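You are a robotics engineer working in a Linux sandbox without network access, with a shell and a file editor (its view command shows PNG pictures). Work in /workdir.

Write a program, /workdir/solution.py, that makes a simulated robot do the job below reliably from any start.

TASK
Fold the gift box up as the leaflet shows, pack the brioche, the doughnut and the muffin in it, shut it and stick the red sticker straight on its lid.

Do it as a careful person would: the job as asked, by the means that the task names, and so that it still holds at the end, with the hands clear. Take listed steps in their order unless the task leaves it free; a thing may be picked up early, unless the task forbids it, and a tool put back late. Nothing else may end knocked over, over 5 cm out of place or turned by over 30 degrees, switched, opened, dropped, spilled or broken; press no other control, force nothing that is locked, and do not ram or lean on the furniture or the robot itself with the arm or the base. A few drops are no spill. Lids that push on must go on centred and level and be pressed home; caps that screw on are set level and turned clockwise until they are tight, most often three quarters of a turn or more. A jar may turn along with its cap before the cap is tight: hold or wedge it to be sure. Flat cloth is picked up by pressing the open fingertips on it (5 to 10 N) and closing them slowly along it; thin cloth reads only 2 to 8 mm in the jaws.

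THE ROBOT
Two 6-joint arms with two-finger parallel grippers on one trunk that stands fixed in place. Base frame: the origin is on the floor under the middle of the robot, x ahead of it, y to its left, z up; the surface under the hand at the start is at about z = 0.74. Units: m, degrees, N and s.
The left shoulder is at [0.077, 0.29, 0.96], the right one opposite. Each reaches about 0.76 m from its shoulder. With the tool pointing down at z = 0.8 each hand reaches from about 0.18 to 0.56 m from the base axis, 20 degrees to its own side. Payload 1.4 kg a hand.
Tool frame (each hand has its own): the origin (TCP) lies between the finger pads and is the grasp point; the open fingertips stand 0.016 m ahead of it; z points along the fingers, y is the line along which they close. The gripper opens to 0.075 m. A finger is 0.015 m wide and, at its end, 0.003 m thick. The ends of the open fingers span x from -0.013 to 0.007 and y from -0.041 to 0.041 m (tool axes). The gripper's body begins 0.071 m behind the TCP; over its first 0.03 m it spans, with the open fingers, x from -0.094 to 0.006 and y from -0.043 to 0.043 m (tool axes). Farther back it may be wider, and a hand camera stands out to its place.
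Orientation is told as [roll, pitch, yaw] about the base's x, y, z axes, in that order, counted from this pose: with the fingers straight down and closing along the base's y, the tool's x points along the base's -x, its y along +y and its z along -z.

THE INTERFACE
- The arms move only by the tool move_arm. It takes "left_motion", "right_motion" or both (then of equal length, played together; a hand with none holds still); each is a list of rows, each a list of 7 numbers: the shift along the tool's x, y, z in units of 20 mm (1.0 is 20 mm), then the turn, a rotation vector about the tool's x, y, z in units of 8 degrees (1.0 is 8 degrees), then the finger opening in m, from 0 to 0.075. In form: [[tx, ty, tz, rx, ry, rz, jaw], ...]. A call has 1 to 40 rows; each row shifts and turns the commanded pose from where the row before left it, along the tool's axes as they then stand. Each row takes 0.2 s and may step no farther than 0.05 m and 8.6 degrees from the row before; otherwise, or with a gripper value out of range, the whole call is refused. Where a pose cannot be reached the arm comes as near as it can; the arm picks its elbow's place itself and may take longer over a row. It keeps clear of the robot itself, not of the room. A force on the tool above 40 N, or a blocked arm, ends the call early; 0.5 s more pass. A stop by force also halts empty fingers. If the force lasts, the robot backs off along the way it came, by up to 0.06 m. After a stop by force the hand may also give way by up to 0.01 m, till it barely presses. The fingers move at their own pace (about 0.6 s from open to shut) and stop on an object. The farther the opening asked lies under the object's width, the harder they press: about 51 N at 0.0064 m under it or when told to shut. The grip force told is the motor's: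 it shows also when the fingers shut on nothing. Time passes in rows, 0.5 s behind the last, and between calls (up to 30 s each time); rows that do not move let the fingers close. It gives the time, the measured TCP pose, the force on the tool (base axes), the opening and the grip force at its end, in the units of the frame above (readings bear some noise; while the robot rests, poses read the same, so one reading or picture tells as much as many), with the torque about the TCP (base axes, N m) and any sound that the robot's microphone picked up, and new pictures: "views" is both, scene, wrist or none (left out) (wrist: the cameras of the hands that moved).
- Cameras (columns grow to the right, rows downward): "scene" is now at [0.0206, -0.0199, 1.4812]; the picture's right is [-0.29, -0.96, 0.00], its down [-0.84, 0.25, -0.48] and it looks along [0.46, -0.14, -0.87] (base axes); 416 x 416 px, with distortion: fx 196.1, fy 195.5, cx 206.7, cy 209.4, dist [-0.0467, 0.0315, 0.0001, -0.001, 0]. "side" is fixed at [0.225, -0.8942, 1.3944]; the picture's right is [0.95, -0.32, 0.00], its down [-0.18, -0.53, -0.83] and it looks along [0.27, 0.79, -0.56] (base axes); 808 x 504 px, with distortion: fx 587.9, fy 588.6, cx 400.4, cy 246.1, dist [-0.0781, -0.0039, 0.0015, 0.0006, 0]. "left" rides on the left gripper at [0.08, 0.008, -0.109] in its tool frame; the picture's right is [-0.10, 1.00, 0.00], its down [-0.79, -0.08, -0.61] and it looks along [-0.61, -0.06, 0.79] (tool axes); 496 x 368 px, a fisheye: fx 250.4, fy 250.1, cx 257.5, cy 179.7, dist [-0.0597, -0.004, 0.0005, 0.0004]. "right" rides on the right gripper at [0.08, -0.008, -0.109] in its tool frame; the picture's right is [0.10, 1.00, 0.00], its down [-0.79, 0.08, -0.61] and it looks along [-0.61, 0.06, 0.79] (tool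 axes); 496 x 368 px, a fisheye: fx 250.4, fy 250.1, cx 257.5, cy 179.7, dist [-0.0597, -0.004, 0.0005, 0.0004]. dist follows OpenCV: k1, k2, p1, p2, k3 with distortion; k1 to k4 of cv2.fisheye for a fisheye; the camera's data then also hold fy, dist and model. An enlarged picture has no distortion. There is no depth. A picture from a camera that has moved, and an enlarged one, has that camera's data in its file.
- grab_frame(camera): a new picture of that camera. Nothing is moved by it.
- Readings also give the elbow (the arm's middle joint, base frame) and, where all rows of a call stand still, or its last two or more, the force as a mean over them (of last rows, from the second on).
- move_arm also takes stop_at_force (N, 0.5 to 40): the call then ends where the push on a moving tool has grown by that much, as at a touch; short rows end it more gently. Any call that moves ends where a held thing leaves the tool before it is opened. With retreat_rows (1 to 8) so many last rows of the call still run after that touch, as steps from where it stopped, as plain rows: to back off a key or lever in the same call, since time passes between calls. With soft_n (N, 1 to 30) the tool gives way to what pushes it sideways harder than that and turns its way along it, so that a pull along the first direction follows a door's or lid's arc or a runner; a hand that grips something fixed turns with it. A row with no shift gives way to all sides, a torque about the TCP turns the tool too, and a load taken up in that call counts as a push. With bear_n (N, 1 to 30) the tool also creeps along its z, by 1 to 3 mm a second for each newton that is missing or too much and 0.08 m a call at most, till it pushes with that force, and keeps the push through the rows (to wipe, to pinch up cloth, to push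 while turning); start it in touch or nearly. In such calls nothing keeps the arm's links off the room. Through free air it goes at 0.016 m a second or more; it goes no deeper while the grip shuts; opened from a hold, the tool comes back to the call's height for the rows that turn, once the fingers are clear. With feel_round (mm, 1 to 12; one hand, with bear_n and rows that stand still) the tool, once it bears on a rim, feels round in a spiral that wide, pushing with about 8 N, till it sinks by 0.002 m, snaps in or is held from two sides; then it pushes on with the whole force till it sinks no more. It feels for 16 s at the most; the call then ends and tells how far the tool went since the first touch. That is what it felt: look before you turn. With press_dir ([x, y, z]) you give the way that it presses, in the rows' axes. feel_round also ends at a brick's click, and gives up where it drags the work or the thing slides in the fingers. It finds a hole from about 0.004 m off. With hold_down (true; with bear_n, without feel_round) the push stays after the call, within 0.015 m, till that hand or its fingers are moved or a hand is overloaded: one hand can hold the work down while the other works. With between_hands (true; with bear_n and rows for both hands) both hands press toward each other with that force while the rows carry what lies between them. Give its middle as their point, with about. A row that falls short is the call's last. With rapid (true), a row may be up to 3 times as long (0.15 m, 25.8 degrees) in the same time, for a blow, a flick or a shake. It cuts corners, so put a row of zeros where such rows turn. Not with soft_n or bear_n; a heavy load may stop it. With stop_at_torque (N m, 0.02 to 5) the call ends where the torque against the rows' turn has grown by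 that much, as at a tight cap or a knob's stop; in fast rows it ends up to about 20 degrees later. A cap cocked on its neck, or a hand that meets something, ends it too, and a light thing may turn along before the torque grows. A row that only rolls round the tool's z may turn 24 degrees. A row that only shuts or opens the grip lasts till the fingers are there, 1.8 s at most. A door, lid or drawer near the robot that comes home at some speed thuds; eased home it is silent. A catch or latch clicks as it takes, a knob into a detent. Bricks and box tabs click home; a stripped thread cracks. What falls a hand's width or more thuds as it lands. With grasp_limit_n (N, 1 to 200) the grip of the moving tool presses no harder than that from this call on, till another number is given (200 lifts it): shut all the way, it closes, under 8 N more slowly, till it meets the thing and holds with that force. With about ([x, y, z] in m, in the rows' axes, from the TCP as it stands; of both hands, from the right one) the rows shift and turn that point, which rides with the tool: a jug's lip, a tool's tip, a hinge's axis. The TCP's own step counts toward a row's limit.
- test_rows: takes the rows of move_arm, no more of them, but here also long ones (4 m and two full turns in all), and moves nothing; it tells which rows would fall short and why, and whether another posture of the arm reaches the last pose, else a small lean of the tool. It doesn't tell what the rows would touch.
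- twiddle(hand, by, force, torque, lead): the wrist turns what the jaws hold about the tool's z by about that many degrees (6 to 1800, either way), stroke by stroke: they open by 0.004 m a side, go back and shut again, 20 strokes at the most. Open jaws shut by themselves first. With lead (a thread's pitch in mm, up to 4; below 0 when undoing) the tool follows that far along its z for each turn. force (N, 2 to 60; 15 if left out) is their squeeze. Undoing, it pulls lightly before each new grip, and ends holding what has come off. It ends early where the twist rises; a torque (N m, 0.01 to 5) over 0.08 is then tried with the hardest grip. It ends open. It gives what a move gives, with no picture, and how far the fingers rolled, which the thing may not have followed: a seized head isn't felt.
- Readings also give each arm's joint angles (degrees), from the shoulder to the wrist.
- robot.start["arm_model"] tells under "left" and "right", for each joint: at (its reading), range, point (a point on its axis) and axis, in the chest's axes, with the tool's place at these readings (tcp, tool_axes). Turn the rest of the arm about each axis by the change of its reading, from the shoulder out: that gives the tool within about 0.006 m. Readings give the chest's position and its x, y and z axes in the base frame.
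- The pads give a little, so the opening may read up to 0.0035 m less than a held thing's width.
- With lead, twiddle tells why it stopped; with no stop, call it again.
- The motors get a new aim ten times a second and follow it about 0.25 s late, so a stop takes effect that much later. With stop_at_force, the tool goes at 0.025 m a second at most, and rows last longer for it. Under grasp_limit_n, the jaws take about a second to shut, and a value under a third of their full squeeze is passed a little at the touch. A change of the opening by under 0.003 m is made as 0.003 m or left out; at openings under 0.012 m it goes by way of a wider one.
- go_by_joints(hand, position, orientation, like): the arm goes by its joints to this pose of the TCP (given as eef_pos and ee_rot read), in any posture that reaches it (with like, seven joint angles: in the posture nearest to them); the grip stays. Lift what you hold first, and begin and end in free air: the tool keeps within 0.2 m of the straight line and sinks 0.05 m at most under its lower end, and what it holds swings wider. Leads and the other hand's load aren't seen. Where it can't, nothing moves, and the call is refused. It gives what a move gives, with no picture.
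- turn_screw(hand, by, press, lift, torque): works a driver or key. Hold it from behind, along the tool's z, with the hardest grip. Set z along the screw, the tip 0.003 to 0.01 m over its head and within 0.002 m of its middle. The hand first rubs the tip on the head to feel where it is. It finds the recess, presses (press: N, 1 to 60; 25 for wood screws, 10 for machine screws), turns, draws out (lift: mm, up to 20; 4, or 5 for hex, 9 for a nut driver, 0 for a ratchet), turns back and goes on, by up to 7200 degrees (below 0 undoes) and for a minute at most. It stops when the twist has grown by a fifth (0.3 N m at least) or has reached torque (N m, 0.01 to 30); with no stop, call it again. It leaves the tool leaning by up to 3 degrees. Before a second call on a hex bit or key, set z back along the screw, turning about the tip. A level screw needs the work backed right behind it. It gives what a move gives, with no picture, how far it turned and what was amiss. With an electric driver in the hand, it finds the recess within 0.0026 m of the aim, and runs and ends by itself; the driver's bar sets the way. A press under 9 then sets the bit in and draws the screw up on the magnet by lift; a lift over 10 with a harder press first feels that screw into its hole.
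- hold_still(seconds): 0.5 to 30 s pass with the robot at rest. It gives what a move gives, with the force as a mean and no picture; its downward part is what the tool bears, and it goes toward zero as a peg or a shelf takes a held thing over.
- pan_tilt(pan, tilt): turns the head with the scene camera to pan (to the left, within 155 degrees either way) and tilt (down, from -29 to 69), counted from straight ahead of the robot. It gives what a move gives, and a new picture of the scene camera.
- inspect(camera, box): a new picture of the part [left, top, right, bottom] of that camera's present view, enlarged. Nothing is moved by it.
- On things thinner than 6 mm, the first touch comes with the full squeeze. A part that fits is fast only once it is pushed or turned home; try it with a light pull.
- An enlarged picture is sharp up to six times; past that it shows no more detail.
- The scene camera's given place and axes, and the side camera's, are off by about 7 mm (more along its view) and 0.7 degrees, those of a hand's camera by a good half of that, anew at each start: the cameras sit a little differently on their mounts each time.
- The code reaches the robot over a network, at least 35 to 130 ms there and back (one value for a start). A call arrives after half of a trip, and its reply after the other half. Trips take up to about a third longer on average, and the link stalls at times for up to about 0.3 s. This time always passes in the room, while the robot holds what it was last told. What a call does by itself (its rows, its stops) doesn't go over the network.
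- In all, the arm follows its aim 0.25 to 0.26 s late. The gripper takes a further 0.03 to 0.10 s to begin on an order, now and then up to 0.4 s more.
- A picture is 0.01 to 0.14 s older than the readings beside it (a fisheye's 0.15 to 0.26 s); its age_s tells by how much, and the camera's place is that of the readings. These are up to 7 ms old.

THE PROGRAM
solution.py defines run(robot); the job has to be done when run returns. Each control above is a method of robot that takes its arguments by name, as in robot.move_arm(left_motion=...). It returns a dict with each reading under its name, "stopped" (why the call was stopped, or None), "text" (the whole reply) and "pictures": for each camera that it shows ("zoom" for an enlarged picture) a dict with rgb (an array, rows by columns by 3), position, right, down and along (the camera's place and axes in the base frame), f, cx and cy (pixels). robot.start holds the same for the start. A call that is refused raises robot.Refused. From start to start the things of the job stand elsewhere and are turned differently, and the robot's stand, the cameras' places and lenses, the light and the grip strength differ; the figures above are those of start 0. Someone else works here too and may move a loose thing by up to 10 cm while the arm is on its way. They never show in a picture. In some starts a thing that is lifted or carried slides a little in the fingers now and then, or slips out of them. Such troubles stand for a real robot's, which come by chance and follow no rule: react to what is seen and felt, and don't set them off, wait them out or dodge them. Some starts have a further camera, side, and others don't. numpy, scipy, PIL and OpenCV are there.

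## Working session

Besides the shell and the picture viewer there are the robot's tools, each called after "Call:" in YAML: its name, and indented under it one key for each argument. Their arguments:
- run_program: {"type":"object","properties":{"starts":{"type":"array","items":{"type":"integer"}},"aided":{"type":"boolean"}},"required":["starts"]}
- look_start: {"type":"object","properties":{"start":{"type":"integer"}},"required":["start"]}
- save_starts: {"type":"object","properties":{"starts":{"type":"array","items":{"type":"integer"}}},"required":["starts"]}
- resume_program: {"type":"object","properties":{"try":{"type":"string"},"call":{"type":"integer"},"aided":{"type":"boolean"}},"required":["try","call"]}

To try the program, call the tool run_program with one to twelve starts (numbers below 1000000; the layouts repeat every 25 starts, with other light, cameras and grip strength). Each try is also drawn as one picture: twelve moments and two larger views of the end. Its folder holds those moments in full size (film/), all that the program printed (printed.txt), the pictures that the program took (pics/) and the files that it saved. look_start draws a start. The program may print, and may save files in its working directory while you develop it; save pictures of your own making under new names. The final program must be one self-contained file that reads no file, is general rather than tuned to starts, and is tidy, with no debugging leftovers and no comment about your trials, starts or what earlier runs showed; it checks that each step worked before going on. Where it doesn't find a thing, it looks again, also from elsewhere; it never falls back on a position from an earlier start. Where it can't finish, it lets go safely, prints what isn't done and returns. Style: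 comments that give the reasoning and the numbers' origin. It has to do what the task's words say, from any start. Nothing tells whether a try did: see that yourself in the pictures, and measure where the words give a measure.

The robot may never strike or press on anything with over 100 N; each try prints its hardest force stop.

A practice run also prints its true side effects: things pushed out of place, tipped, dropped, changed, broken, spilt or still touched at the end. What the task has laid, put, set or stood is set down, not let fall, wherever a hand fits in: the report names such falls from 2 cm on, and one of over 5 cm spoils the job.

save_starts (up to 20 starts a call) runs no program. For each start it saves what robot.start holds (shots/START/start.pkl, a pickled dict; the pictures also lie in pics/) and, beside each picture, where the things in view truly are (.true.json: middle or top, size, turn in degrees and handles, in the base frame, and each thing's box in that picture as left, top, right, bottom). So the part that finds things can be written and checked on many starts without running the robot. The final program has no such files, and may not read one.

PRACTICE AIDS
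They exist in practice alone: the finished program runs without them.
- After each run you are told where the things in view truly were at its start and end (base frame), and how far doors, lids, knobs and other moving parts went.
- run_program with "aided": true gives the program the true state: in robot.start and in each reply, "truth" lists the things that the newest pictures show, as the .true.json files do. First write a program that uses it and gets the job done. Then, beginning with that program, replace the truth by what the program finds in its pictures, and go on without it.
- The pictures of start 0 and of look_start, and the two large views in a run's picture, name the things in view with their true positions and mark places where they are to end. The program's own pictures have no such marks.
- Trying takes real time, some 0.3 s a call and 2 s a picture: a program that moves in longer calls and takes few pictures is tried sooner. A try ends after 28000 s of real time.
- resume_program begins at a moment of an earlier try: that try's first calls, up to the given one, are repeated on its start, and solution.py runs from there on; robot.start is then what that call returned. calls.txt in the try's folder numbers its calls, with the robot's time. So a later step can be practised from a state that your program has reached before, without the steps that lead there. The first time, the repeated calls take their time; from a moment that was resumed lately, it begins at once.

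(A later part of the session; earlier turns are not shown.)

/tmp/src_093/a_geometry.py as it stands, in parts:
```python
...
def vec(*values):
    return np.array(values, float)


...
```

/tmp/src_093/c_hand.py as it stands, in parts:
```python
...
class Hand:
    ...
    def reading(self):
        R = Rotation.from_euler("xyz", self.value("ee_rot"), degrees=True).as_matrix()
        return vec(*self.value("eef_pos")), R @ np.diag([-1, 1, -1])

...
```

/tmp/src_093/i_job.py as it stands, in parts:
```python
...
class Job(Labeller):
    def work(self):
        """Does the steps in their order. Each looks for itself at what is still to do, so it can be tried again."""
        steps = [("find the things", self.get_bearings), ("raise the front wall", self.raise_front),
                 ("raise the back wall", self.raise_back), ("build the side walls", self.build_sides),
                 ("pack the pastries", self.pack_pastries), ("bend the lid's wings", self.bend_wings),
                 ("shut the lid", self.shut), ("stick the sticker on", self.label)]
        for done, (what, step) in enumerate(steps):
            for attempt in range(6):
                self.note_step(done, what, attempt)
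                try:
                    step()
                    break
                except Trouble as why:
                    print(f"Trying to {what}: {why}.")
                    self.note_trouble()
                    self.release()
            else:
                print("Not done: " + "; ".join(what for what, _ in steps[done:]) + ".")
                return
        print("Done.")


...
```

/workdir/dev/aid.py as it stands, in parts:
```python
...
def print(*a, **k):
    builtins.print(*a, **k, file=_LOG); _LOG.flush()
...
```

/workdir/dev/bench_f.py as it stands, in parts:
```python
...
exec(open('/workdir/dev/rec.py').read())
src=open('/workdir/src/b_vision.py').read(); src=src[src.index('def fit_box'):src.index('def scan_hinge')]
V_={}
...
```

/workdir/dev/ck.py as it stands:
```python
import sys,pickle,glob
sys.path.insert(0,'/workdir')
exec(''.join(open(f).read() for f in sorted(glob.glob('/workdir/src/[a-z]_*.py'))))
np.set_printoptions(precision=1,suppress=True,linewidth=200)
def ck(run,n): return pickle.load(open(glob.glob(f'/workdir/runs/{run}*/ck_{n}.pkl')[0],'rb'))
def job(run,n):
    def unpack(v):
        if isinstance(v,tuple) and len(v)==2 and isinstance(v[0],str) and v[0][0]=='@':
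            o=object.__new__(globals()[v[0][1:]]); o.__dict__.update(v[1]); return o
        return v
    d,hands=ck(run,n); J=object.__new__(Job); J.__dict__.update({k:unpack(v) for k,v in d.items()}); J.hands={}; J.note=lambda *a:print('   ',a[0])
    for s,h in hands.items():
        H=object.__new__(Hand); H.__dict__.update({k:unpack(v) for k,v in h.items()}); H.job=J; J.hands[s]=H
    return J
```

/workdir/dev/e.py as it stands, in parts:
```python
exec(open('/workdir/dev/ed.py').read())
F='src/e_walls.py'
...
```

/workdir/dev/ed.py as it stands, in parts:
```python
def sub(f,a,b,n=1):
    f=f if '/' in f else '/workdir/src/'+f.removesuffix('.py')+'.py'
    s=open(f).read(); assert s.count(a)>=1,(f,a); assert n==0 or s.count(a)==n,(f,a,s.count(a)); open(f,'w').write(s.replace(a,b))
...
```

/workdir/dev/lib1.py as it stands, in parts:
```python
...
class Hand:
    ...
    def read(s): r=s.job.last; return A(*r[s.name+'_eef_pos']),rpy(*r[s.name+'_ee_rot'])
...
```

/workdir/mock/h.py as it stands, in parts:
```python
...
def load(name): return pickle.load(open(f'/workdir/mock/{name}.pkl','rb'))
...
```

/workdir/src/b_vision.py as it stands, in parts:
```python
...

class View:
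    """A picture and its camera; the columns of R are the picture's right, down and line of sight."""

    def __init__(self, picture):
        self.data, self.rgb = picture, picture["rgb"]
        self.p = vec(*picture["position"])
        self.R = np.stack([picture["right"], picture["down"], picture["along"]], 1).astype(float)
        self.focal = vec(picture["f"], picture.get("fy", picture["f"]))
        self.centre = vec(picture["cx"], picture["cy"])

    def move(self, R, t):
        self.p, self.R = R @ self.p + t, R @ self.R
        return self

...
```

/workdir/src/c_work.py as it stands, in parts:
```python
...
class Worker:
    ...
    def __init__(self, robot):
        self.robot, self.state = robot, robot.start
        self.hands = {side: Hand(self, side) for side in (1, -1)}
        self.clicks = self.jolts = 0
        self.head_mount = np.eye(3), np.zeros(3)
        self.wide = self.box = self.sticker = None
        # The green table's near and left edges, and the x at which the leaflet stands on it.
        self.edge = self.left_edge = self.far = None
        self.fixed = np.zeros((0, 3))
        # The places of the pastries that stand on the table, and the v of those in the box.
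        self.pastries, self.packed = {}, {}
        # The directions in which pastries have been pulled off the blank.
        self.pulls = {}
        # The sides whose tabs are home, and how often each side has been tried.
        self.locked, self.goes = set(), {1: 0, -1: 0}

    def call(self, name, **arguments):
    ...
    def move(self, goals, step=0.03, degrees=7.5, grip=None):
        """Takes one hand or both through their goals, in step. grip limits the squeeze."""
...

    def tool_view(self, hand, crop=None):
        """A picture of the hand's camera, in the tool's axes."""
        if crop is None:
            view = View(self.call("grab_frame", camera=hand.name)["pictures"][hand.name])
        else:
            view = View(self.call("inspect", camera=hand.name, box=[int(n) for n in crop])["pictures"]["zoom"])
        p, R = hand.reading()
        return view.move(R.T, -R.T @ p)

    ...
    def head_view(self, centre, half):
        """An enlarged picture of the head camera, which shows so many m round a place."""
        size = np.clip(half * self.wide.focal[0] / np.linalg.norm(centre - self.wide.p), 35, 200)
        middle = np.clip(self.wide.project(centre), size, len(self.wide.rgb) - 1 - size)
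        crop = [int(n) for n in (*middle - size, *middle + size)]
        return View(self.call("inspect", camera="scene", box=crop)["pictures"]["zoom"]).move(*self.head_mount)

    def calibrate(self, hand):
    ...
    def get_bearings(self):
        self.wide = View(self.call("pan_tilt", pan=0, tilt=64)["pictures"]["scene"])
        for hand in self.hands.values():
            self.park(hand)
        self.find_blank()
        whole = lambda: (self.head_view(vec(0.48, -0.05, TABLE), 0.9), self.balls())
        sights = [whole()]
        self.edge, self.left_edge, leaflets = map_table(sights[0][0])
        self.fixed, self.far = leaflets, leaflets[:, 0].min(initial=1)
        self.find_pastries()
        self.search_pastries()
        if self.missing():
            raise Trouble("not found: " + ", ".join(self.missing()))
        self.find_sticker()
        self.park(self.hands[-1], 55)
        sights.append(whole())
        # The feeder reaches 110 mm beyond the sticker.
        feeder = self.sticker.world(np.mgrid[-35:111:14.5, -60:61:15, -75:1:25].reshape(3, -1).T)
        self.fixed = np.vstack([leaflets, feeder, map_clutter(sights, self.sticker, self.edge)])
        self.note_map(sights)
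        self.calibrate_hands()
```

```bash
cd /workdir; ls shots | tr '\n' ' '; cat dev/clean.sh dev/mk.sh dev/full.py; cat src/d_move.py
```

```text
0 1 10 11 12 13 14 15 16 17 18 19 2 20 2000 2001 2002 2003 2004 2005 2006 2007 2008 2009 2010 2011 2012 2013 2014 2015 2016 2017 21 22 23 24 249 274 3 4 5 6 7 8 9 #!/bin/bash
cd /workdir; cat src/[a-z]_*.py | grep -vE '^\s*self\.(job\.)?note' > solution.py; python3 -m py_compile solution.py && echo built $(wc -l < solution.py)
#!/bin/bash
cd /workdir; cat src/[a-z]_*.py dev/aid.py "$@" > solution.py; python3 -m py_compile solution.py
def experiment(j, L, R):
    j.tries = 3
    j.work()


# ---------------------------------------------------------------- moving the pastries and the box

def leaning(side, outward, forward=0, camera=-1):
    """Tool axes with the jaws along the box's u and the camera inward (1: outward). The hand leans
    out to its side, and toward the lid, by so many degrees."""
    return rot(V, forward) @ rot(U, -side * outward) @ tool(W, camera * side * U)


def pastry_aim(place, yaw, height=0, jaw=27, lean=35):
    """The hand round a pastry. The usual lean keeps it clear of the open lid. At 27 mm, a pastry
    pushes back with 1 to 2 N: enough to carry it, and far under what dents it."""
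    return Aim(vec(*place[:2], TABLE + 0.021 + height / 1000), rot(W, yaw) @ rot(V, -lean) @ tool(W, V), jaw / 1000)


def press_aim(side, tip, towards, lean, push):
    """Shut fingers that push at a point of the table. They lean to the shoulder as it lies from towards."""
    R = tool(W + lean * unit(vec(0.06, 0.3 * side, TABLE) - towards), rot(W, 20 * side) @ V)
    lever = R @ fingertip(0, 0)
    return Aim(tip - lever, R, 0, np.r_[push, np.cross(lever, push)])


def held_front(box):
    """The front wall is held a little open, which leaves room for its ears, until a side wall has locked it square."""
    return 90 if max(box.angles["outer_left"], box.angles["outer_right"]) > 76 else 87


def hold_aim(box, side, jaw=0):
    """The upright front wall in the jaws, 30 mm deep, on the hand's own side."""
    front = held_front(box)
    return aim(box, box.on("front", -78, 55 * side, front=front), leaning(side, 25, front - 90, 1), jaw)


class Mover(Worker):
    def best_yaw(self, *places):
        """The direction from which the left hand takes a pastry best at all these places, and its margin."""
        yaws = np.arange(-120, 46, 15)
        goals = [pastry_aim(place, yaw, height, 70) for yaw in yaws for place in places for height in (12, 65)]
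        hand = self.hands[1]
        margins = np.minimum(hand.ease_of(goals, self.room(hand)), 20).reshape(len(yaws), -1).min(1)
        best = np.argmax(margins - np.abs(yaws + 15) / 20)
        return yaws[best], margins[best]

    def off_card(self, places):
        """How far the middle of a pastry's foot is from the card."""
        return cKDTree(self.box.surface()).query(places - 0.022 * W)[0]

    def grasp(self, name, yaw_for, high=0, lean=35):
        """Closes the left hand round a pastry, so many mm above its middle; yaw_for gives the hand's direction for a place."""
        hand, place = self.hands[1], self.pastries.pop(name)
        at = lambda where, height, jaw=72: pastry_aim(where, yaw, height, jaw, lean)

        def spot(half):
            view = self.hand_view(hand)
            seen, score = find_pastry(view, name, vec(*place[:2], TABLE + 0.022), half)
            self.note_pastry(view, name, seen, score)
            if score < 0.25:
                raise Trouble(f"the left camera does not find the {name}")
            return seen

        for _ in range(3):
            yaw = yaw_for(place)
            hand.travel(at(place, 60))
            seen = spot(0.11)
            if np.linalg.norm(seen - place) < 0.03:
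                break
            place = seen
        # The card's glow changes a pastry's colours from close by, so there the card itself is the landmark.
        by_card = self.off_card(place) < 0.045
        try:
            if by_card:
                self.look(hand)
        except Trouble:
            by_card = False
        hand.move(at(place if by_card else seen, 28))
        hand.settle()
        if not by_card:
            place = seen
            place = spot(0.02)
        hand.move(at(place, 28), at(place, high), step=0.012)
        hand.settle()
        # Fingers that stop short are rubbing on the table.
        while hand.grip(27, 4) > 34 and high < 12:
            high += 4
            hand.move(at(place, high, 27))
        hand.laden = place, yaw, high
        self.note(f"taken {name} {yaw} {high}", hand, name)

    def take(self, name, *later):
        hand = self.hands[1]
        self.grasp(name, lambda place: self.best_yaw(place, *later)[0])
        hand.move(pastry_aim(*hand.laden[:2], 45), step=0.012)
        return hand.laden[1]

    def way_off(self, name):
        """The hand's direction and lean, and the shortest clear way along its jaws, that take a pastry off the blank."""
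        place = self.pastries.pop(name)
        room, ways = Room(self.obstacles()), []
        self.pastries[name] = place
        for yaw, sign, lean in product(range(-90, 46, 15), (1, -1), (5, 20, 35)):
            line = place + sign * np.arange(0.02, 0.11, 0.005)[:, None] * (rot(W, yaw) @ V)
            free = np.r_[(self.off_card(line[:-1]) > 0.04) & (line[:-1, 0] > self.edge + 0.04), True]
            way = line[free.argmax()] - place
            goals = [pastry_aim(place + shift, yaw, height, 70, lean) for shift, height in ((0, 0), (0, 60), (1.5 * way, 0))]
            margin = min(self.hands[1].ease_of(goals, room).min(), 1000 * room.tree.query(place + 1.5 * way)[0] - 20, 8)
            # Under fingers that lean, the soft pastry slips out. A way that has failed is less likely to work than a new one.
            tried = sum(unit(way) @ earlier > 0.95 for earlier in self.pulls.get(name, []))
            ways.append((margin - free.argmax() - lean / 4 - 5 * tried, yaw, lean, way))
        _, yaw, lean, way = max(ways, key=itemgetter(0))
        self.pulls.setdefault(name, []).append(unit(way))
        return yaw, lean, way

    def pin_blank(self, grasp, way):
        """The right hand holds the blank down, in line with the way that the left hand is to pull from its grasp."""
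        hand = self.hands[-1]
        room = Room(self.obstacles(), arm_balls(1, joints(1, grasp.p, grasp.R), grasp.jaw))
        spots = self.box.surface()[::7]
        spots = spots[cKDTree(footprint(self.shape())[:len(OWNER) // 5]).query(self.box.local(spots) / 1000)[0] > 0.014]
        aside = np.abs(np.cross(spots - grasp.p, unit(way))[:, 2])
        # The more upright the hand is, the less its soft wrist has to bear.
        pins = [[press_aim(-1, spot, spot, lean, -13 * W - 3 * unit(way)) for spot in spots] for lean in (0.1, 0.35)]
        merits = [np.minimum(hand.ease_of(goals, room), 12) - 200 * aside - 3 * k for k, goals in enumerate(pins)]
        pin = [*pins[0], *pins[1]][np.argmax(merits)]
        self.note(f"pin {self.box.local(pin.p)} {np.max(merits):.0f} {np.argmax(merits) // len(spots)}")
        self.approach(hand, pin.backed(0), 0.025)
        hand.move(pin.backed(0.006))
        hand.settle()
        # A push that began in the air would swing the soft wrist aside, and the blank with it.
        hand.move(pin.backed(-0.003), pin, step=0.004)
        self.glance()

    def pull_free(self, name):
        """A pastry that stands on the blank clings to it, and lifts it when it is lifted. So the blank
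        is held down while the pastry is drawn off it, level and with no more force than that takes."""
        hand = self.hands[1]
        yaw, lean, way = self.way_off(name)
        self.note(f"pull {name} yaw {yaw} lean {lean} way {way * 1000}")
        self.pin_blank(pastry_aim(self.pastries[name], yaw, 0, 72, lean), way)
        # Higher fingers would ride over the soft pastry; these pass 2 mm over the card.
        self.grasp(name, lambda place: yaw, -1 - lean / 15, lean)
        (place, _, high), hand.laden = hand.laden, None
        force, gone = 2.5, 0
        while force < 9 and gone < np.linalg.norm(way) + 0.005:
            # Turning to and fro keeps the joints' friction from taking up the force, and pushing down keeps the fingers low.
            here, push = place + gone * unit(way), force * (unit(way) - 0.4 * W)
            goals = [pastry_aim(here, yaw + twist, high, lean=lean) for twist in (8, -8, 8, -8, 0)]
            hand.move(*[goal.pushing(push, -0.01 * W) for goal in goals], step=0.006)
            before, gone = gone, (hand.pose()[0] - place) @ unit(way)
            force += 1.25 * (gone - before < 0.004)
            self.note(f"c{force} {gone * 1000:.0f} g{hand.value('grasp_force')}", hand, name)
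        hand.move(Aim(*hand.pose(), hand.jaw), step=0.006)
        hand.grip(66, 4)
        self.note("pulled", hand, name)
        self.release()
        self.survey()
        self.find_pastries()

    def set_down(self, place, yaw, floor=0):
        hand = self.hands[1]
        height = floor + hand.laden[2]
        hand.move(pastry_aim(place, yaw, height + 12), step=0.02)
        hand.settle()
        hand.move(pastry_aim(place, yaw, height), step=0.008)
        hand.settle(tolerance=0.003, rounds=1)
        self.note("put", hand, "pastry")
        hand.laden = None
        hand.grip(58, 4)
        hand.move(pastry_aim(place, yaw, 70, 58), step=0.02)

    def release(self):
        """A pastry that is still in the air is first put back where it came from."""
        hand = self.hands[1]
        if hand.laden and hand.pose()[0][2] > TABLE + 0.04:
            with suppress(Trouble):
                hand.travel(pastry_aim(*hand.laden[:2], 66))
                self.set_down(*hand.laden[:2])
        hand.laden = None
        super().release()

    def parking(self):
        """A free spot for a pastry on the wooden table, which adjoins the green one on the left at the same height."""
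        spots = [vec(max(self.edge, 0.25) + x, max(self.left_edge + 0.075, 0.42), TABLE + 0.024) for x in (0.24, 0.155, 0.07, 0.325)]
        return max(spots, key=lambda spot: min([0.07] + [np.linalg.norm(spot - place) for place in self.pastries.values()]))

    def put_aside(self, name):
        spot = self.parking()
        yaw = self.take(name, spot)
        self.hands[1].move(pastry_aim(spot, yaw, 45))
        self.set_down(spot, yaw)
        self.pastries[name] = spot
        self.find_pastries()

    def shape(self, **angles):
        return Box(ORIGIN.R, ORIGIN.p, {**self.box.angles, **angles})

    def station(self, shape, aims, pastries=True):
        return find_station(self.box, shape, aims, self.hands, self.obstacles() if pastries else self.fixed, self.edge)

    def best_side(self, shape, aims):
        """The side whose hand does a step best, given the step's aims for a side."""
        return min(self.hands, key=lambda side: self.station(shape, aims(side), False)[1])

    def handiest(self, goals):
        """The hand that reaches its goals best where the box stands now."""
        room = Room(self.obstacles())
        return max(self.hands.values(), key=lambda hand: hand.ease_of(goals(hand.side), room).min())

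    def make_room(self, shape, aims):
        """The best place for the box, once the pastries that are in the way have been put aside."""
        target, cost = self.station(shape, aims)
        best, least = self.station(shape, aims, False)
        if np.isinf(least):
            raise Trouble("there is no place on the table where the hands reach all that they must")
        # Moving pastries is only worth it for some 10 degrees or mm of margin.
        target = best if cost > least + 6 else target
        self.note(f"station {target.p[:2] * 1000} {heading(target.R):.0f} cost {cost:.1f} free {least:.1f}")
        swept = [place.p + footprint(shape) @ place.R.T for place in route(self.box, target, shape, self.fixed)]
        tree = cKDTree(np.vstack(swept)[:, :2])
        goals = [(side, goal.carried(ORIGIN, target)) for side, goal, *_ in aims]
        arms = [arm_balls(side, joints(side, goal.p, goal.R), goal.jaw) for side, goal in goals]
        centres, radii = np.vstack([centres for centres, _ in arms]), np.hstack([radii for _, radii in arms])

        def gap(place):
            return min(tree.query(place[:2])[0], np.min(np.linalg.norm(place - centres, axis=1) - radii)) - 0.028

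        for name in sorted(self.pastries, key=lambda name: -self.pastries[name][0]):
            if name in self.pastries and self.pastries[name][1] < self.left_edge and gap(self.pastries[name]) < 0.008:
                self.let_go(self.hands[1])
                self.put_aside(name)
                if not any(hand.holding for hand in self.hands.values()):
                    stays = same_place(target, self.box)
                    self.survey()
                    target = self.box if stays else target
        return target

    def pinch(self, hand, limit=200):
        """Shuts the jaws on the card, which is 1.5 mm thick and reads 1.2 to 2."""
        hand.grip(0, limit)
        self.check_grip(hand)

    def check_grip(self, hand):
        if not 0.0007 < hand.width() < 0.004:
            hand.holding = False
            raise Trouble(f"the {hand.name} hand does not have the card")

    def hold(self, hand):
        """Takes the box by its front wall."""
        if hand.holding:
            return
        self.let_go(self.hands[-hand.side])
        self.park(self.hands[-hand.side])
        goal = hold_aim(self.box, hand.side, 40)
        self.approach(hand, goal, 0.045, front=(48, 100))
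        # Over a wall that leans out, the jaws come down farther out, so that no finger lands on it.
        out = np.clip(0.056 * cos(self.box.angles["front"]) - 0.01, 0, 0.02)
        if out > 0.002:
            start = goal.moved(-out * self.box.R[:, 0])
            hand.move(start.backed(0.04), start)
        hand.move(goal)
        hand.settle()
        self.pinch(hand)
        hand.holding, self.box.angles["front"] = True, held_front(self.box)
        self.note("holding", hand)

    def let_go(self, hand):
        if hand.holding:
            hand.lag, hand.holding = np.zeros(6), False
            hand.move(hand.goal.backed(0))
            hand.grip(40)
            hand.move(hand.goal.backed(0.045))
            self.park(hand)
            self.survey()

    def carry(self, hand, target, shape):
        """Takes the box, which the hand holds, to another place, 4 mm above the table."""
        box, held = self.box, hand.goal
        if same_place(box, target):
            return
        places = route(box, target, shape, self.obstacles())
        hand.move(*[held.carried(box, place).moved(0.004 * W) for place in places], held.carried(box, target))
        hand.settle([W])
        self.box = Box(target.R, target.p, box.angles)
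        self.note(f"carried {target.p[:2] * 1000} {heading(target.R):.0f}", hand)
        self.check_grip(hand)

    def move_box(self, holder, shape, aims):
        """Sets the box where the hands reach the aims, and leaves it in the holder's grip."""
        target = self.make_room(shape, [*aims, (holder.side, hold_aim(shape, holder.side))])
        self.hold(holder)
        if not same_place(self.box, target):
            self.park(self.hands[-holder.side])
        self.carry(holder, target, shape)
```

```bash
cd /workdir; cat > dev/cc.py <<'E'
import pickle, glob, numpy as np, cv2, sys
names = sorted(glob.glob('shots/*'), key=lambda s:int(s.split('/')[1]))
tiles=[]
for n in names:
    s=pickle.load(open(n+'/start.pkl','rb'))
    P=s['pictures']
    row=[cv2.resize(P['scene']['rgb'],(130,130),interpolation=cv2.INTER_AREA)]+[cv2.resize(P[c]['rgb'],(88,65),interpolation=cv2.INTER_AREA) for c in ('left','right')]
    t=np.hstack([row[0],np.vstack(row[1:])]).copy()
    cv2.putText(t,n.split('/')[1],(2,12),0,0.45,(255,255,0),1)
    tiles.append(t)
while len(tiles)%7: tiles.append(tiles[0]*0)
cv2.imwrite('dev/m.png',np.vstack([np.hstack(tiles[i:i+7]) for i in range(0,len(tiles),7)])[...,::-1])
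E
python3 dev/cc.py; grep -n "is_green\|is_pink\|redness\|\.rgb" src/[c-i]*.py; cat dev/rec.py | head -60
```

```text
src/c_work.py:161:        middle = np.clip(self.wide.project(centre), size, len(self.wide.rgb) - 1 - size)
src/c_work.py:172:        grey = cv2.GaussianBlur(view.rgb.max(2).astype(np.float32), (0, 0), 0.8)
exec(open('/workdir/dev/ck.py').read())
def recs(pat):
    for d in sorted(glob.glob(f'/workdir/runs/{pat}*')):
        try: f=open(d+'/recs.pkl','rb')
        except FileNotFoundError: continue
        while True:
            try: r=pickle.load(f)
            except EOFError: break
            r['data']['rgb']=cv2.imdecode(np.frombuffer(r['data']['png'],np.uint8),1)
            v=View(r['data']); v.p,v.R=r['p'],r['R']; r['view']=v; r['run']=d.split('/')[-1]; r['box']=Box(*r['box']); yield r
def draw(view,box,balls,col=(0,255,0),im=None,scale=2):
    im=cv2.resize(view.rgb,None,fx=scale,fy=scale) if im is None else im
    e=Edges(view,box,balls,0.002)
    for p in (view.project(e.points)+.5)*scale-.5: cv2.circle(im,(int(p[0]),int(p[1])),1,col,-1)
    return im
def sheet(ims,cols,path='/workdir/dev/m.png',w=None):
    w=w or ims[0].shape[1]; ims=[cv2.resize(i,(w,int(i.shape[0]*w/i.shape[1])),interpolation=cv2.INTER_AREA) for i in ims]; h=max(i.shape[0] for i in ims)
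    ims=[np.pad(i,((0,h-i.shape[0]),(0,0),(0,0))) for i in ims]+[np.zeros((h,w,3),np.uint8)]*(-len(ims)%cols)
    cv2.imwrite(path,np.vstack([np.hstack(ims[k:k+cols]) for k in range(0,len(ims),cols)])[...,::-1])
def tb(r):
    t=r['tbox']; R,b=rot(W,t['yaw']+90),t['tilt'] if t['tilt']>8 else 0
    return Box(R,vec(*t['centre'][:2],TABLE)-R[:,0]*.052*(1-cos(b)),{**r['true'],'base':-b,'back':r['true'].get('back',0)-b})
```

View /workdir/dev/m.png

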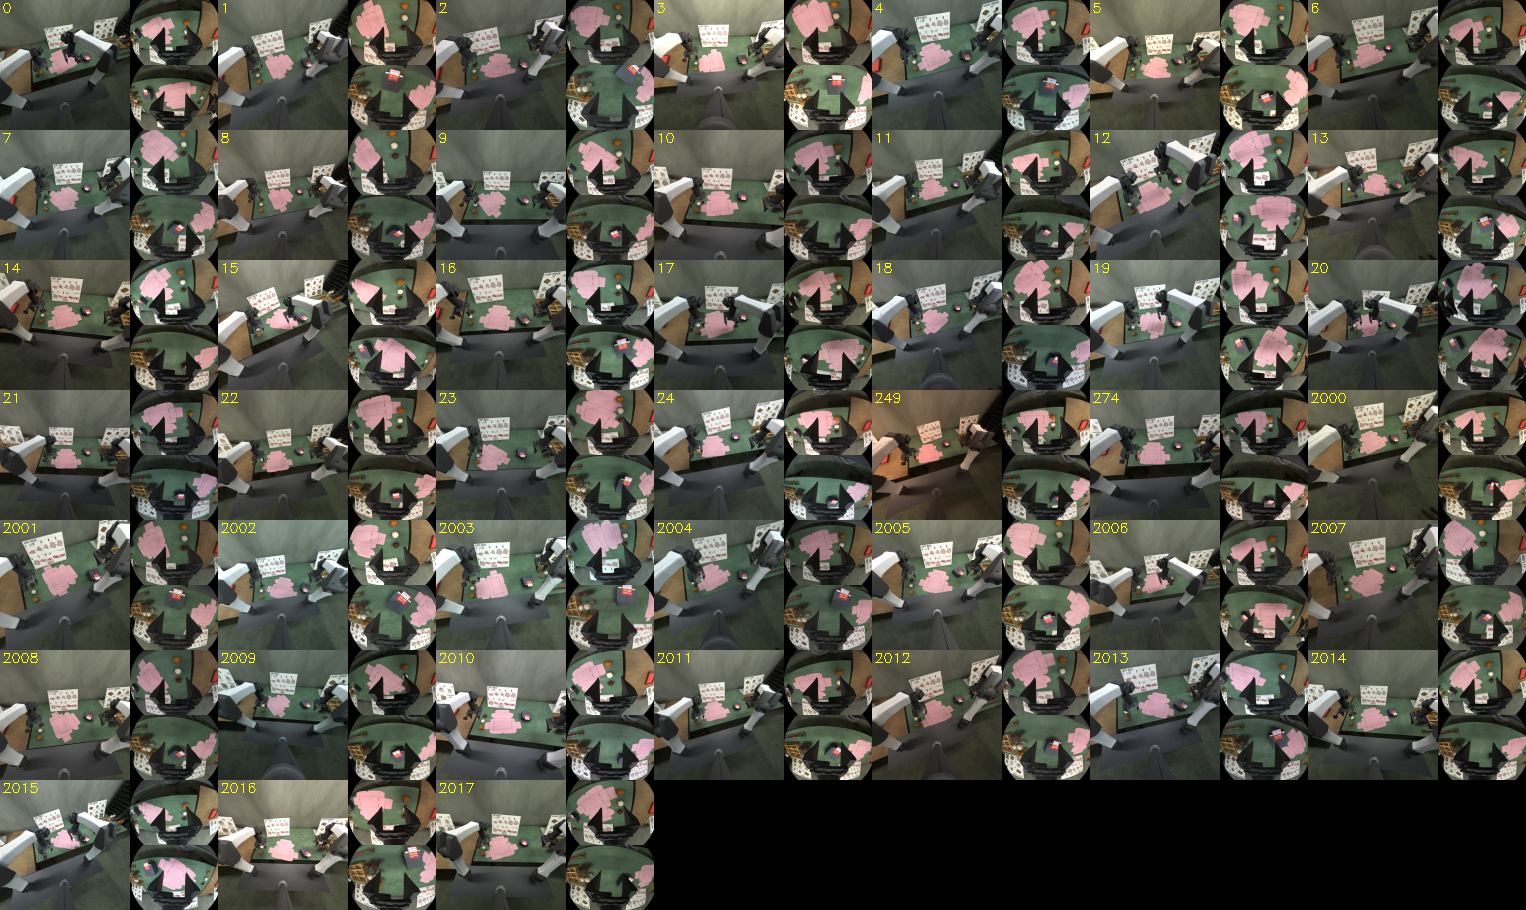

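```bash
cd /workdir; cat > dev/cc2.py <<'E'
exec(open('/workdir/dev/rec.py').read())
import json
names = sorted(glob.glob('/workdir/shots/*'), key=lambda s:int(s.split('/')[-1]))
out={c:[] for c in ('scene','left','right')}
for n in names:
    s=pickle.load(open(n+'/start.pkl','rb')); P=s['pictures']
    line=n.split('/')[-1].rjust(5)
    for c in out:
        rgb=cv2.blur(P[c]['rgb'].astype(np.float32),(3,3))+1
        ok=(rgb.min(2)>25)&(rgb.max(2)<245)
        r,g,b=rgb[ok].T
        H=np.histogram2d(np.log(r/g),np.log(b/g),bins=150,range=[[-.75,.75]]*2)[0].astype(np.float32)
        H=np.sqrt(cv2.GaussianBlur(H,(0,0),2.0))
        # two peaks
        pk=(26,4); gr=(-22,-22)
        S=np.roll(H,(-pk[0],-pk[1]),(0,1))*np.roll(H,(-gr[0],-gr[1]),(0,1))
        i,j=np.unravel_index(S.argmax(),S.shape); sh=(np.array([i,j])-74.5)/100
        t=np.c_[np.log(r/g),np.log(b/g)]
        res=[]
        for p in (pk,gr):
            m=np.array(p)/100+sh
            for _ in range(6):
                sel=np.linalg.norm(t-m,axis=1)<0.06; m=t[sel].mean(0)
            res+=[*m,sel.sum()/1000]
        out[c].append(res)
        line+='  | %5.2f %5.2f %4.1f  %5.2f %5.2f %4.1f'%tuple(res)
    print(line)
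for c in out:
    a=np.array(out[c]); print(c,np.median(a,0).round(3),a.std(0).round(3),'diff',np.median(a[:,:2]-a[:,3:5],0).round(3),(a[:,:2]-a[:,3:5]).std(0).round(3))
E
python3 dev/cc2.py
```

```text
    0  |  0.25  0.03  4.0  -0.25 -0.25  7.9  |  0.25  0.02 15.5  -0.24 -0.26 33.8  |  0.29 -0.01 20.9  -0.20 -0.29 29.3
    1  |  0.27  0.04  4.7  -0.22 -0.24  9.7  |  0.36 -0.04 23.8  -0.13 -0.31 46.6  |  0.33 -0.02 14.9  -0.16 -0.30 53.0
    2  |  0.30  0.06  5.3  -0.21 -0.22 12.3  |  0.28  0.05 25.2  -0.23 -0.23 37.6  |  0.24  0.07 12.7  -0.26 -0.20 55.0
    3  |  0.25 -0.03  0.5  -0.17 -0.29 11.2  |  0.33 -0.01 32.7  -0.12 -0.29 34.3  |  0.25 -0.04  0.6  -0.17 -0.28 61.0
    4  |  0.22  0.07  6.1  -0.28 -0.20 15.4  |  0.26  0.05 24.1  -0.23 -0.22 39.2  |  0.19  0.09 13.5  -0.31 -0.18 48.3
    5  |  0.31 -0.04  1.4  -0.17 -0.32  9.2  |  0.27 -0.01 22.7  -0.22 -0.29 44.3  |  0.27 -0.06  2.7  -0.18 -0.30 56.5
    6  |  0.28  0.00  5.1  -0.22 -0.28 14.6  |  0.29  0.00 16.1  -0.20 -0.28 38.2  |  0.25  0.01  8.8  -0.25 -0.26 46.6
    7  |  0.23  0.06  4.7  -0.27 -0.21 10.9  |  0.22  0.05 28.6  -0.28 -0.22 36.7  |  0.28  0.04 14.8  -0.22 -0.23 57.1
    8  |  0.31  0.03  3.6  -0.18 -0.24 11.6  |  0.28  0.04 19.4  -0.22 -0.23 46.3  |  0.30  0.06 10.7  -0.20 -0.21 60.5
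    9  |  0.24  0.05  4.7  -0.26 -0.22 15.8  |  0.28  0.04 23.8  -0.21 -0.22 43.8  |  0.30  0.04  8.2  -0.19 -0.23 53.6
   10  |  0.30  0.03  6.1  -0.19 -0.25 18.8  |  0.27  0.04 24.3  -0.23 -0.23 37.4  |  0.30  0.03 10.0  -0.19 -0.24 56.6
   11  |  0.26  0.04  3.7  -0.23 -0.23  9.4  |  0.28  0.01  5.7  -0.20 -0.25 37.7  |  0.27  0.03  7.1  -0.23 -0.24 35.8
   12  |  0.27  0.05  6.9  -0.22 -0.22 10.1  |  0.26  0.07 29.4  -0.24 -0.19 37.9  |  0.28  0.06 33.9  -0.21 -0.21 44.1
   13  |  0.30  0.01  4.0  -0.18 -0.27 10.3  |  0.27  0.01 16.9  -0.23 -0.27 35.7  |  0.26  0.03 11.0  -0.23 -0.24 38.9
   14  |  0.32 -0.01  5.2  -0.18 -0.30 16.4  |  0.22  0.05  8.2  -0.27 -0.21 39.8  |  0.31  0.00 10.3  -0.18 -0.27 53.5
   15  |  0.28  0.03  1.1  -0.19 -0.23  7.2  |  0.30  0.02  2.9  -0.18 -0.25 41.3  |  0.26  0.05 23.2  -0.20 -0.22 29.3
   16  |  0.26  0.03  5.9  -0.24 -0.25 15.5  |  0.22  0.07 19.6  -0.27 -0.19 37.4  |  0.24  0.05 10.6  -0.25 -0.22 43.9
   17  |  0.25  0.03  5.8  -0.25 -0.24  9.3  |  0.31 -0.02 21.8  -0.18 -0.29 30.3  |  0.25  0.01 28.8  -0.26 -0.26 47.3
   18  |  0.25  0.09  4.3  -0.25 -0.18 10.0  |  0.31  0.06 29.6  -0.18 -0.22 36.6  |  0.23  0.12  9.3  -0.28 -0.13 65.1
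   19  |  0.21  0.06  4.8  -0.26 -0.20  9.4  |  0.25  0.04 27.1  -0.23 -0.23 41.1  |  0.27  0.02 27.8  -0.21 -0.25 41.7
   20  |  0.27  0.04  3.2  -0.23 -0.23  6.3  |  0.23  0.08 27.6  -0.27 -0.19 27.1  |  0.29  0.04 30.1  -0.22 -0.23 34.7
   21  |  0.28  0.05  4.0  -0.22 -0.22  9.1  |  0.25  0.08 23.5  -0.26 -0.19 26.7  |  0.20  0.11 12.1  -0.31 -0.15 36.8
   22  |  0.29  0.01  4.1  -0.20 -0.27  8.5  |  0.29  0.01 30.4  -0.21 -0.27 29.7  |  0.32  0.01 10.6  -0.17 -0.27 40.9
   23  |  0.24  0.05  5.6  -0.27 -0.22 14.9  |  0.30  0.03 38.5  -0.20 -0.24 31.4  |  0.23  0.04  8.5  -0.27 -0.22 66.5
   24  |  0.24  0.07  4.3  -0.24 -0.20  9.8  |  0.31  0.01  3.6  -0.15 -0.24 20.1  |  0.17  0.10  8.6  -0.29 -0.16 29.8
  249  |  0.47 -0.08  1.4  -0.01 -0.37  7.8  |  0.30  0.01 15.7  -0.19 -0.27 22.5  |  0.27  0.03  8.7  -0.22 -0.23 43.3
  274  |  0.27  0.05  5.1  -0.23 -0.22 12.5  |  0.28  0.05 15.1  -0.23 -0.23 21.3  |  0.31  0.02  7.7  -0.17 -0.25 28.7
 2000  |  0.30 -0.05  4.1  -0.18 -0.34  9.2  |  0.31 -0.04 12.7  -0.18 -0.33 26.5  |  0.30 -0.04 10.3  -0.17 -0.32 40.6
 2001  |  0.26  0.03  7.5  -0.24 -0.24 16.4  |  0.28  0.03 22.8  -0.23 -0.25 46.4  |  0.28  0.02 14.4  -0.22 -0.26 53.0
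 2002  |  0.19  0.08  4.1  -0.31 -0.19  9.0  |  0.26  0.03 20.1  -0.23 -0.24 39.5  |  0.26  0.05 17.7  -0.24 -0.21 53.1
 2003  |  0.21  0.05  5.9  -0.28 -0.22 15.2  |  0.16  0.09 30.9  -0.34 -0.18 34.7  |  0.27  0.05  5.3  -0.21 -0.22 58.3
 2004  |  0.23  0.06  5.4  -0.28 -0.21 13.5  |  0.27  0.03 23.2  -0.24 -0.25 34.2  |  0.28  0.06 11.0  -0.22 -0.21 58.3
 2005  |  0.26  0.02  3.4  -0.20 -0.25 12.1  |  0.27 -0.00 28.2  -0.20 -0.27 42.9  |  0.25  0.01 18.2  -0.21 -0.26 55.8
 2006  |  0.28  0.02  3.2  -0.21 -0.25  7.1  |  0.29  0.03 18.0  -0.20 -0.24 38.0  |  0.30  0.01 21.3  -0.19 -0.27 41.6
 2007  |  0.31  0.00  6.3  -0.19 -0.28 15.0  |  0.26  0.04 25.8  -0.24 -0.23 34.9  |  0.30  0.01 14.8  -0.20 -0.27 56.7
 2008  |  0.29  0.02  5.8  -0.21 -0.25 19.1  |  0.27  0.09 17.8  -0.24 -0.18 48.3  |  0.27  0.03 11.0  -0.24 -0.24 61.2
 2009  |  0.19  0.06  3.4  -0.32 -0.21 11.7  |  0.26  0.03 22.3  -0.25 -0.24 37.9  |  0.26  0.02  8.0  -0.23 -0.24 57.8
 2010  |  0.26  0.08  3.2  -0.22 -0.19 19.7  |  0.25  0.07 16.3  -0.23 -0.19 38.7  |  0.24  0.11  9.9  -0.23 -0.15 57.2
 2011  |  0.27  0.04  3.4  -0.22 -0.23  9.0  |  0.30  0.02 14.9  -0.19 -0.25 37.1  |  0.28  0.00  7.2  -0.20 -0.27 43.9
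 2012  |  0.33  0.01  5.2  -0.16 -0.28 10.5  |  0.29  0.05 33.4  -0.20 -0.22 36.2  |  0.30  0.05 11.7  -0.19 -0.22 62.4
 2013  |  0.24  0.09  5.9  -0.27 -0.18 14.9  |  0.22  0.11 19.2  -0.28 -0.15 48.2  |  0.27  0.08 13.6  -0.24 -0.19 46.9
 2014  |  0.26  0.03  4.6  -0.24 -0.25 15.0  |  0.26  0.02 19.3  -0.23 -0.26 36.7  |  0.27  0.02 10.7  -0.22 -0.25 56.7
 2015  |  0.21  0.07  1.7  -0.26 -0.18  6.5  |  0.20  0.07 10.6  -0.28 -0.19 31.5  |  0.21  0.10 10.6  -0.28 -0.17 29.3
 2016  |  0.22 -0.04  0.5  -0.16 -0.27 10.0  |  0.34  0.00  4.8  -0.14 -0.27 38.9  |  0.25  0.04 11.4  -0.21 -0.23 53.2
 2017  |  0.27  0.01  4.8  -0.22 -0.26 13.1  |  0.27  0.01 28.9  -0.23 -0.26 38.0  |  0.27  0.01  9.1  -0.23 -0.26 66.2
scene [ 0.3  0.   4.6 -0.2 -0.2 10.9] [0.  0.  1.6 0.  0.  3.5] diff [0.5 0.3] [0. 0.]
left [ 0.3  0.  22.3 -0.2 -0.2 37.4] [0.  0.  8.1 0.  0.  6.6] diff [0.5 0.3] [0. 0.]
right [ 0.3  0.  10.7 -0.2 -0.2 53. ] [ 0.   0.   6.9  0.   0.  10.8] diff [0.5 0.3] [0. 0.]
```

```bash
cd /workdir; cat > /tmp/e1.py <<'E'
exec(open('/workdir/dev/ed.py').read())
sub('b_vision.py','''class View:
    """A picture and its camera; the columns of R are the picture's right, down and line of sight."""

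    def __init__(self, picture):
        self.data, self.rgb = picture, picture["rgb"]
''','''def white_balance(rgb):
    """A look-up table that takes out a camera's colour cast, from a picture of the green table and the pink card."""
    rgb = cv2.blur(rgb.astype(np.float32), (3, 3))
    rgb = rgb[(rgb.min(2) > 25) & (rgb.max(2) < 245)]
    # The logarithms of red and of blue over green: in this picture, and of both things in white light.
    tints, table, card = np.log(rgb[:, ::2] / rgb[:, 1:2]), vec(-0.22, -0.235), vec(0.27, 0.035)
    # The cast is the shift that suits both. The table then tells it more finely, as it is never overexposed.
    votes = [np.histogram2d(*(tints - tint).T, 71, [(-0.355, 0.355)] * 2)[0] for tint in (table, card)]
    both = np.prod([cv2.GaussianBlur(count, (0, 0), 2) + 0.1 for count in votes], 0)
    cast = (vec(*np.unravel_index(both.argmax(), both.shape)) - 35) / 100
    for _ in range(5):
        offsets = tints - table - cast
        near = np.linalg.norm(offsets, axis=1) < 0.06
        cast = cast + offsets[near].sum(0) / (near.sum() + 1)
    # A colour that was cut off at 255 was truly brighter, so it is dimmed less.
    curves = [np.interp(range(256), (0, 240, 255), (0, 240 * gain, 255 * max(gain, gain**0.5)))
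              for gain in np.exp(-vec(cast[0], 0, cast[1]))]
    return np.round(np.stack(curves, 1)[:, None]).clip(0, 255).astype(np.uint8)


class View:
    """A picture and its camera; the columns of R are the picture's right, down and line of sight."""

    def __init__(self, picture, balance):
        self.data, self.rgb = picture, cv2.LUT(picture["rgb"], balance)
''')
sub('c_work.py','''        self.clicks = self.jolts = 0
''','''        self.clicks = self.jolts = 0
        self.balance = {name: white_balance(picture["rgb"]) for name, picture in robot.start["pictures"].items()}
''')
sub('c_work.py','''    def tool_view(self, hand, crop=None):
        """A picture of the hand's camera, in the tool's axes."""
        if crop is None:
            view = View(self.call("grab_frame", camera=hand.name)["pictures"][hand.name])
        else:
            view = View(self.call("inspect", camera=hand.name, box=[int(n) for n in crop])["pictures"]["zoom"])
        p, R = hand.reading()
''','''    def view(self, camera, crop=None):
        if crop is None:
            picture = self.call("grab_frame", camera=camera)["pictures"][camera]
        else:
            picture = self.call("inspect", camera=camera, box=[int(n) for n in crop])["pictures"]["zoom"]
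        return View(picture, self.balance[camera])

    def tool_view(self, hand, crop=None):
        """A picture of the hand's camera, in the tool's axes."""
        view = self.view(hand.name, crop)
        p, R = hand.reading()
''')
sub('c_work.py','''        crop = [int(n) for n in (*middle - size, *middle + size)]
        return View(self.call("inspect", camera="scene", box=crop)["pictures"]["zoom"]).move(*self.head_mount)
''','''        return self.view("scene", (*middle - size, *middle + size)).move(*self.head_mount)
''')
sub('c_work.py','''View(self.call("pan_tilt", pan=0, tilt=64)["pictures"]["scene"])''','''View(self.call("pan_tilt", pan=0, tilt=64)["pictures"]["scene"], self.balance["scene"])''')
sub('i_job.py','''                except Trouble as why:
''','''                # The two others come of a picture that shows nothing of what is sought in it.
                except (Trouble, ValueError, LookupError) as why:
''')
E
cat dev/ed.py; python3 /tmp/e1.py; grep -n "View(" src/*.py dev/aid.py dev/fake.py dev/ck.py; cat dev/fake.py; cat dev/fakeall.sh
```

```text
def sub(f,a,b,n=1):
    f=f if '/' in f else '/workdir/src/'+f.removesuffix('.py')+'.py'
    s=open(f).read(); assert s.count(a)>=1,(f,a); assert n==0 or s.count(a)==n,(f,a,s.count(a)); open(f,'w').write(s.replace(a,b))
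def cut(f,a,b,new):
    "replace from the start of a up to (not including) b"
    f=f if '/' in f else '/workdir/src/'+f.removesuffix('.py')+'.py'
    s=open(f).read(); assert s.count(a)==1,(f,a,s.count(a)); i=s.index(a); j=len(s) if b is None else s.index(b,i+1); open(f,'w').write(s[:i]+new+s[j:])
src/c_work.py:142:        return View(picture, self.balance[camera])
src/c_work.py:354:        self.wide = View(self.call("pan_tilt", pan=0, tilt=64)["pictures"]["scene"], self.balance["scene"])
dev/aid.py:78:            v = View(self.side_camera); P = self.box.world((20, 0, 50)); c, r = v.project(P); d = half * v.focal[0] / np.linalg.norm(P - v.p)
"""kinematic dry run: python3 dev/fake.py layout..."""
exec(open('/workdir/dev/ck.py').read()); exec(open('/workdir/dev/lay25.py').read())
import time,traceback
class FakeRobot:
    class Refused(Exception): pass
    def __init__(s):
        s.pose={1:(vec(.31,.12,.955),np.diag([-1.,1,-1])),-1:(vec(.29,-.16,1.02),np.diag([-1.,1,-1]))}; s.jaw={1:.075,-1:.075}; s.clock=0; s.start=s.reply(); s.worst={}
    def reply(s):
        r={'text':'','stopped':None,'clock':s.clock}
        for k,n in ((1,'left'),(-1,'right')):
            p,R=s.pose[k]; r[n+'_eef_pos']=list(p); r[n+'_ee_rot']=list(Rotation.from_matrix(R@np.diag([-1,1,-1])).as_euler('xyz',degrees=True))
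            r[n+'_joint angles']=list(np.insert(joints(k,p,R),2,0)); r[n+'_gripper_width']=max(s.jaw[k],.0015); r[n+'_contact_force']=[0,0,0]; r[n+'_grasp_force']=0
        return r
    def hold_still(s,seconds): s.clock+=seconds; return s.reply()
    def move_arm(s,left_motion=None,right_motion=None,**k):
        rows={k:m for k,m in ((1,left_motion),(-1,right_motion)) if m}
        for i in range(len(next(iter(rows.values())))):
            for k,m in rows.items():
                p,R=s.pose[k]; r=np.array(m[i]); assert np.linalg.norm(r[:3])*.02<=.05 and np.linalg.norm(r[3:6])*8<=8.6 and 0<=r[6]<=.075,r
                s.pose[k]=(p+R@r[:3]*.02,R@turn(np.radians(r[3:6]*8))); s.jaw[k]=r[6]
            s.clock+=.2
            for k in rows: s.job.watch(k)
        s.clock+=.6; return s.reply()
class Fake(Job):
    def __init__(s,n):
        s.T=layout(n); r=FakeRobot(); r.job=s; super().__init__(r); s.world={k:vec(*s.T[k]['centre'][:2],TABLE+.024) for k in PASTRIES}; s.bad={}; s.t0=time.time()
    def watch(s,k):
        h=s.hands[k]
        if s.box is None or h.goal.wrench.any(): return
        q=joints(k,*s.robot.pose[k]); c,r=arm_balls(-k,joints(-k,*s.robot.pose[-k]),s.robot.jaw[-k]); jaw=s.robot.jaw[k]
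        for name,g in (('things',Room(s.obstacles()).clearance(k,q,jaw)),('arm',Room(np.zeros((1,3)),(c,r)).clearance(k,q,jaw)+.005),('plate',off_plate(k,q,jaw)[0])):
            if g<0:
                f=[f.name for f in traceback.extract_stack() if f.name not in('move','send','call','move_arm','watch','<module>','work','approach','settle')]; key=(name,h.name[0],*f[-2:]); s.bad[key]=min(s.bad.get(key,0),round(g*1000))
    def note(s,tag,h=None,thing=None):
        if tag.startswith(('station','taken','hold ','spots','carried')) and s.verbose: print('   ',tag)
        if tag.startswith('station'): s.costs.append((s.done,tag.split('cost')[1].split()[0]))
        if tag.startswith('taken'): s.carried=thing; s.moves+=1
        if tag=='put': s.world[s.carried]=vec(*h.pose()[0][:2],TABLE+.024)
        if tag=='rolled': s.box.angles['front']+=22
        if tag=='squeezed': s.clicks+=2
        if tag=='dabbed': s.dabbed=1
        if tag=='slid': s.slides+=1
    def note_step(s,done,what,attempt):
        s.done=done
        if s.verbose: print(f'== {what} {attempt} {s.robot.clock:.0f}s cpu {time.time()-s.t0:.0f}')
        if attempt: raise KeyboardInterrupt
    def note_trouble(s): print('   at',' < '.join(f.name for f in traceback.extract_tb(sys.exc_info()[2])[:0:-1]))
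    def note_map(s,*a): pass
    def note_pastry(s,*a): pass
    def look(s,hand,**k): pass
    def calibrate(s,hand): hand.calibrated=True
    def glance(s,*a,**k): s.box=Box(s.box.R,s.box.p,s.box.angles); return True
    def head_view(s,*a): return None
    def find_lid(s,**k): pass
    def hand_view(s,*a): return None
    def spot_sticker(s,hand,frame,*a): return frame
    def find_blank(s): b=s.T['gift box']; s.box=Box(rot(W,b['yaw']+90),vec(*b['centre'][:2],TABLE))
    def find_sticker(s): t=s.T['red sticker']; s.sticker=Box(rot(W,t['yaw']+90),vec(*t['centre']))
    def call(s,name,**k):
        if name=='pan_tilt': return {'pictures':{'scene':None}}
        return super().call(name,**k)
View=lambda p:None
def map_table(view):
    e=J.T['brioche']['centre'][0]-.095; l=J.T['brioche']['centre'][1]+.105
    foot=np.array([(e+.46,y,TABLE) for y in np.arange(-.2,.17,.015)])
    return e,l,(foot[:,None]+np.arange(0,.26,.02)[:,None]*vec(.5,0,1)).reshape(-1,3)
def map_clutter(*a): return np.vstack([np.mgrid[J.edge+.13:.8:.02,0:1,0:.17:.02].reshape(3,-1).T+vec(0,J.left_edge-.983,TABLE),np.mgrid[J.edge+.03:.8:.02,0:1,0:.17:.02].reshape(3,-1).T+vec(0,J.left_edge-1.06,TABLE)])
def find_pastry(view,name,near,half,*a): return J.world[name].copy(),1
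def fit_sticker(view,frame,*a): return frame,J.dabbed
for n in sys.argv[1:]:
    if n=='v': continue
    J=Fake(int(n)); J.verbose='v' in sys.argv; J.costs=[]; J.moves=J.slides=J.dabbed=0; print('#### layout',n)
    try: J.work()
    except KeyboardInterrupt: pass
    print(f'  {J.robot.clock:.0f}s cpu {time.time()-J.t0:.0f} pastry moves {J.moves} slides {J.slides} costs',' '.join(f'{a}:{b}' for a,b in J.costs)); print('  bad',J.bad,flush=True)
#!/bin/bash
cd /workdir; export OMP_NUM_THREADS=1 OPENBLAS_NUM_THREADS=1
python3 dev/fake.py ${1:-0 1 2 3 4 5 6 7 8 9 10 11 12} > dev/f1.txt 2>&1 &
python3 dev/fake.py ${2:-13 14 15 16 17 18 19 20 21 22 23 24} > dev/f2.txt 2>&1; wait
cat dev/f1.txt dev/f2.txt | tr '\n' ' ' | sed 's/####/\n/g; s/Done\.//g; s/pastry moves/pm/g; s/  */ /g; s/bad {}//g' | tr -d "'" | cut -c1-330
```

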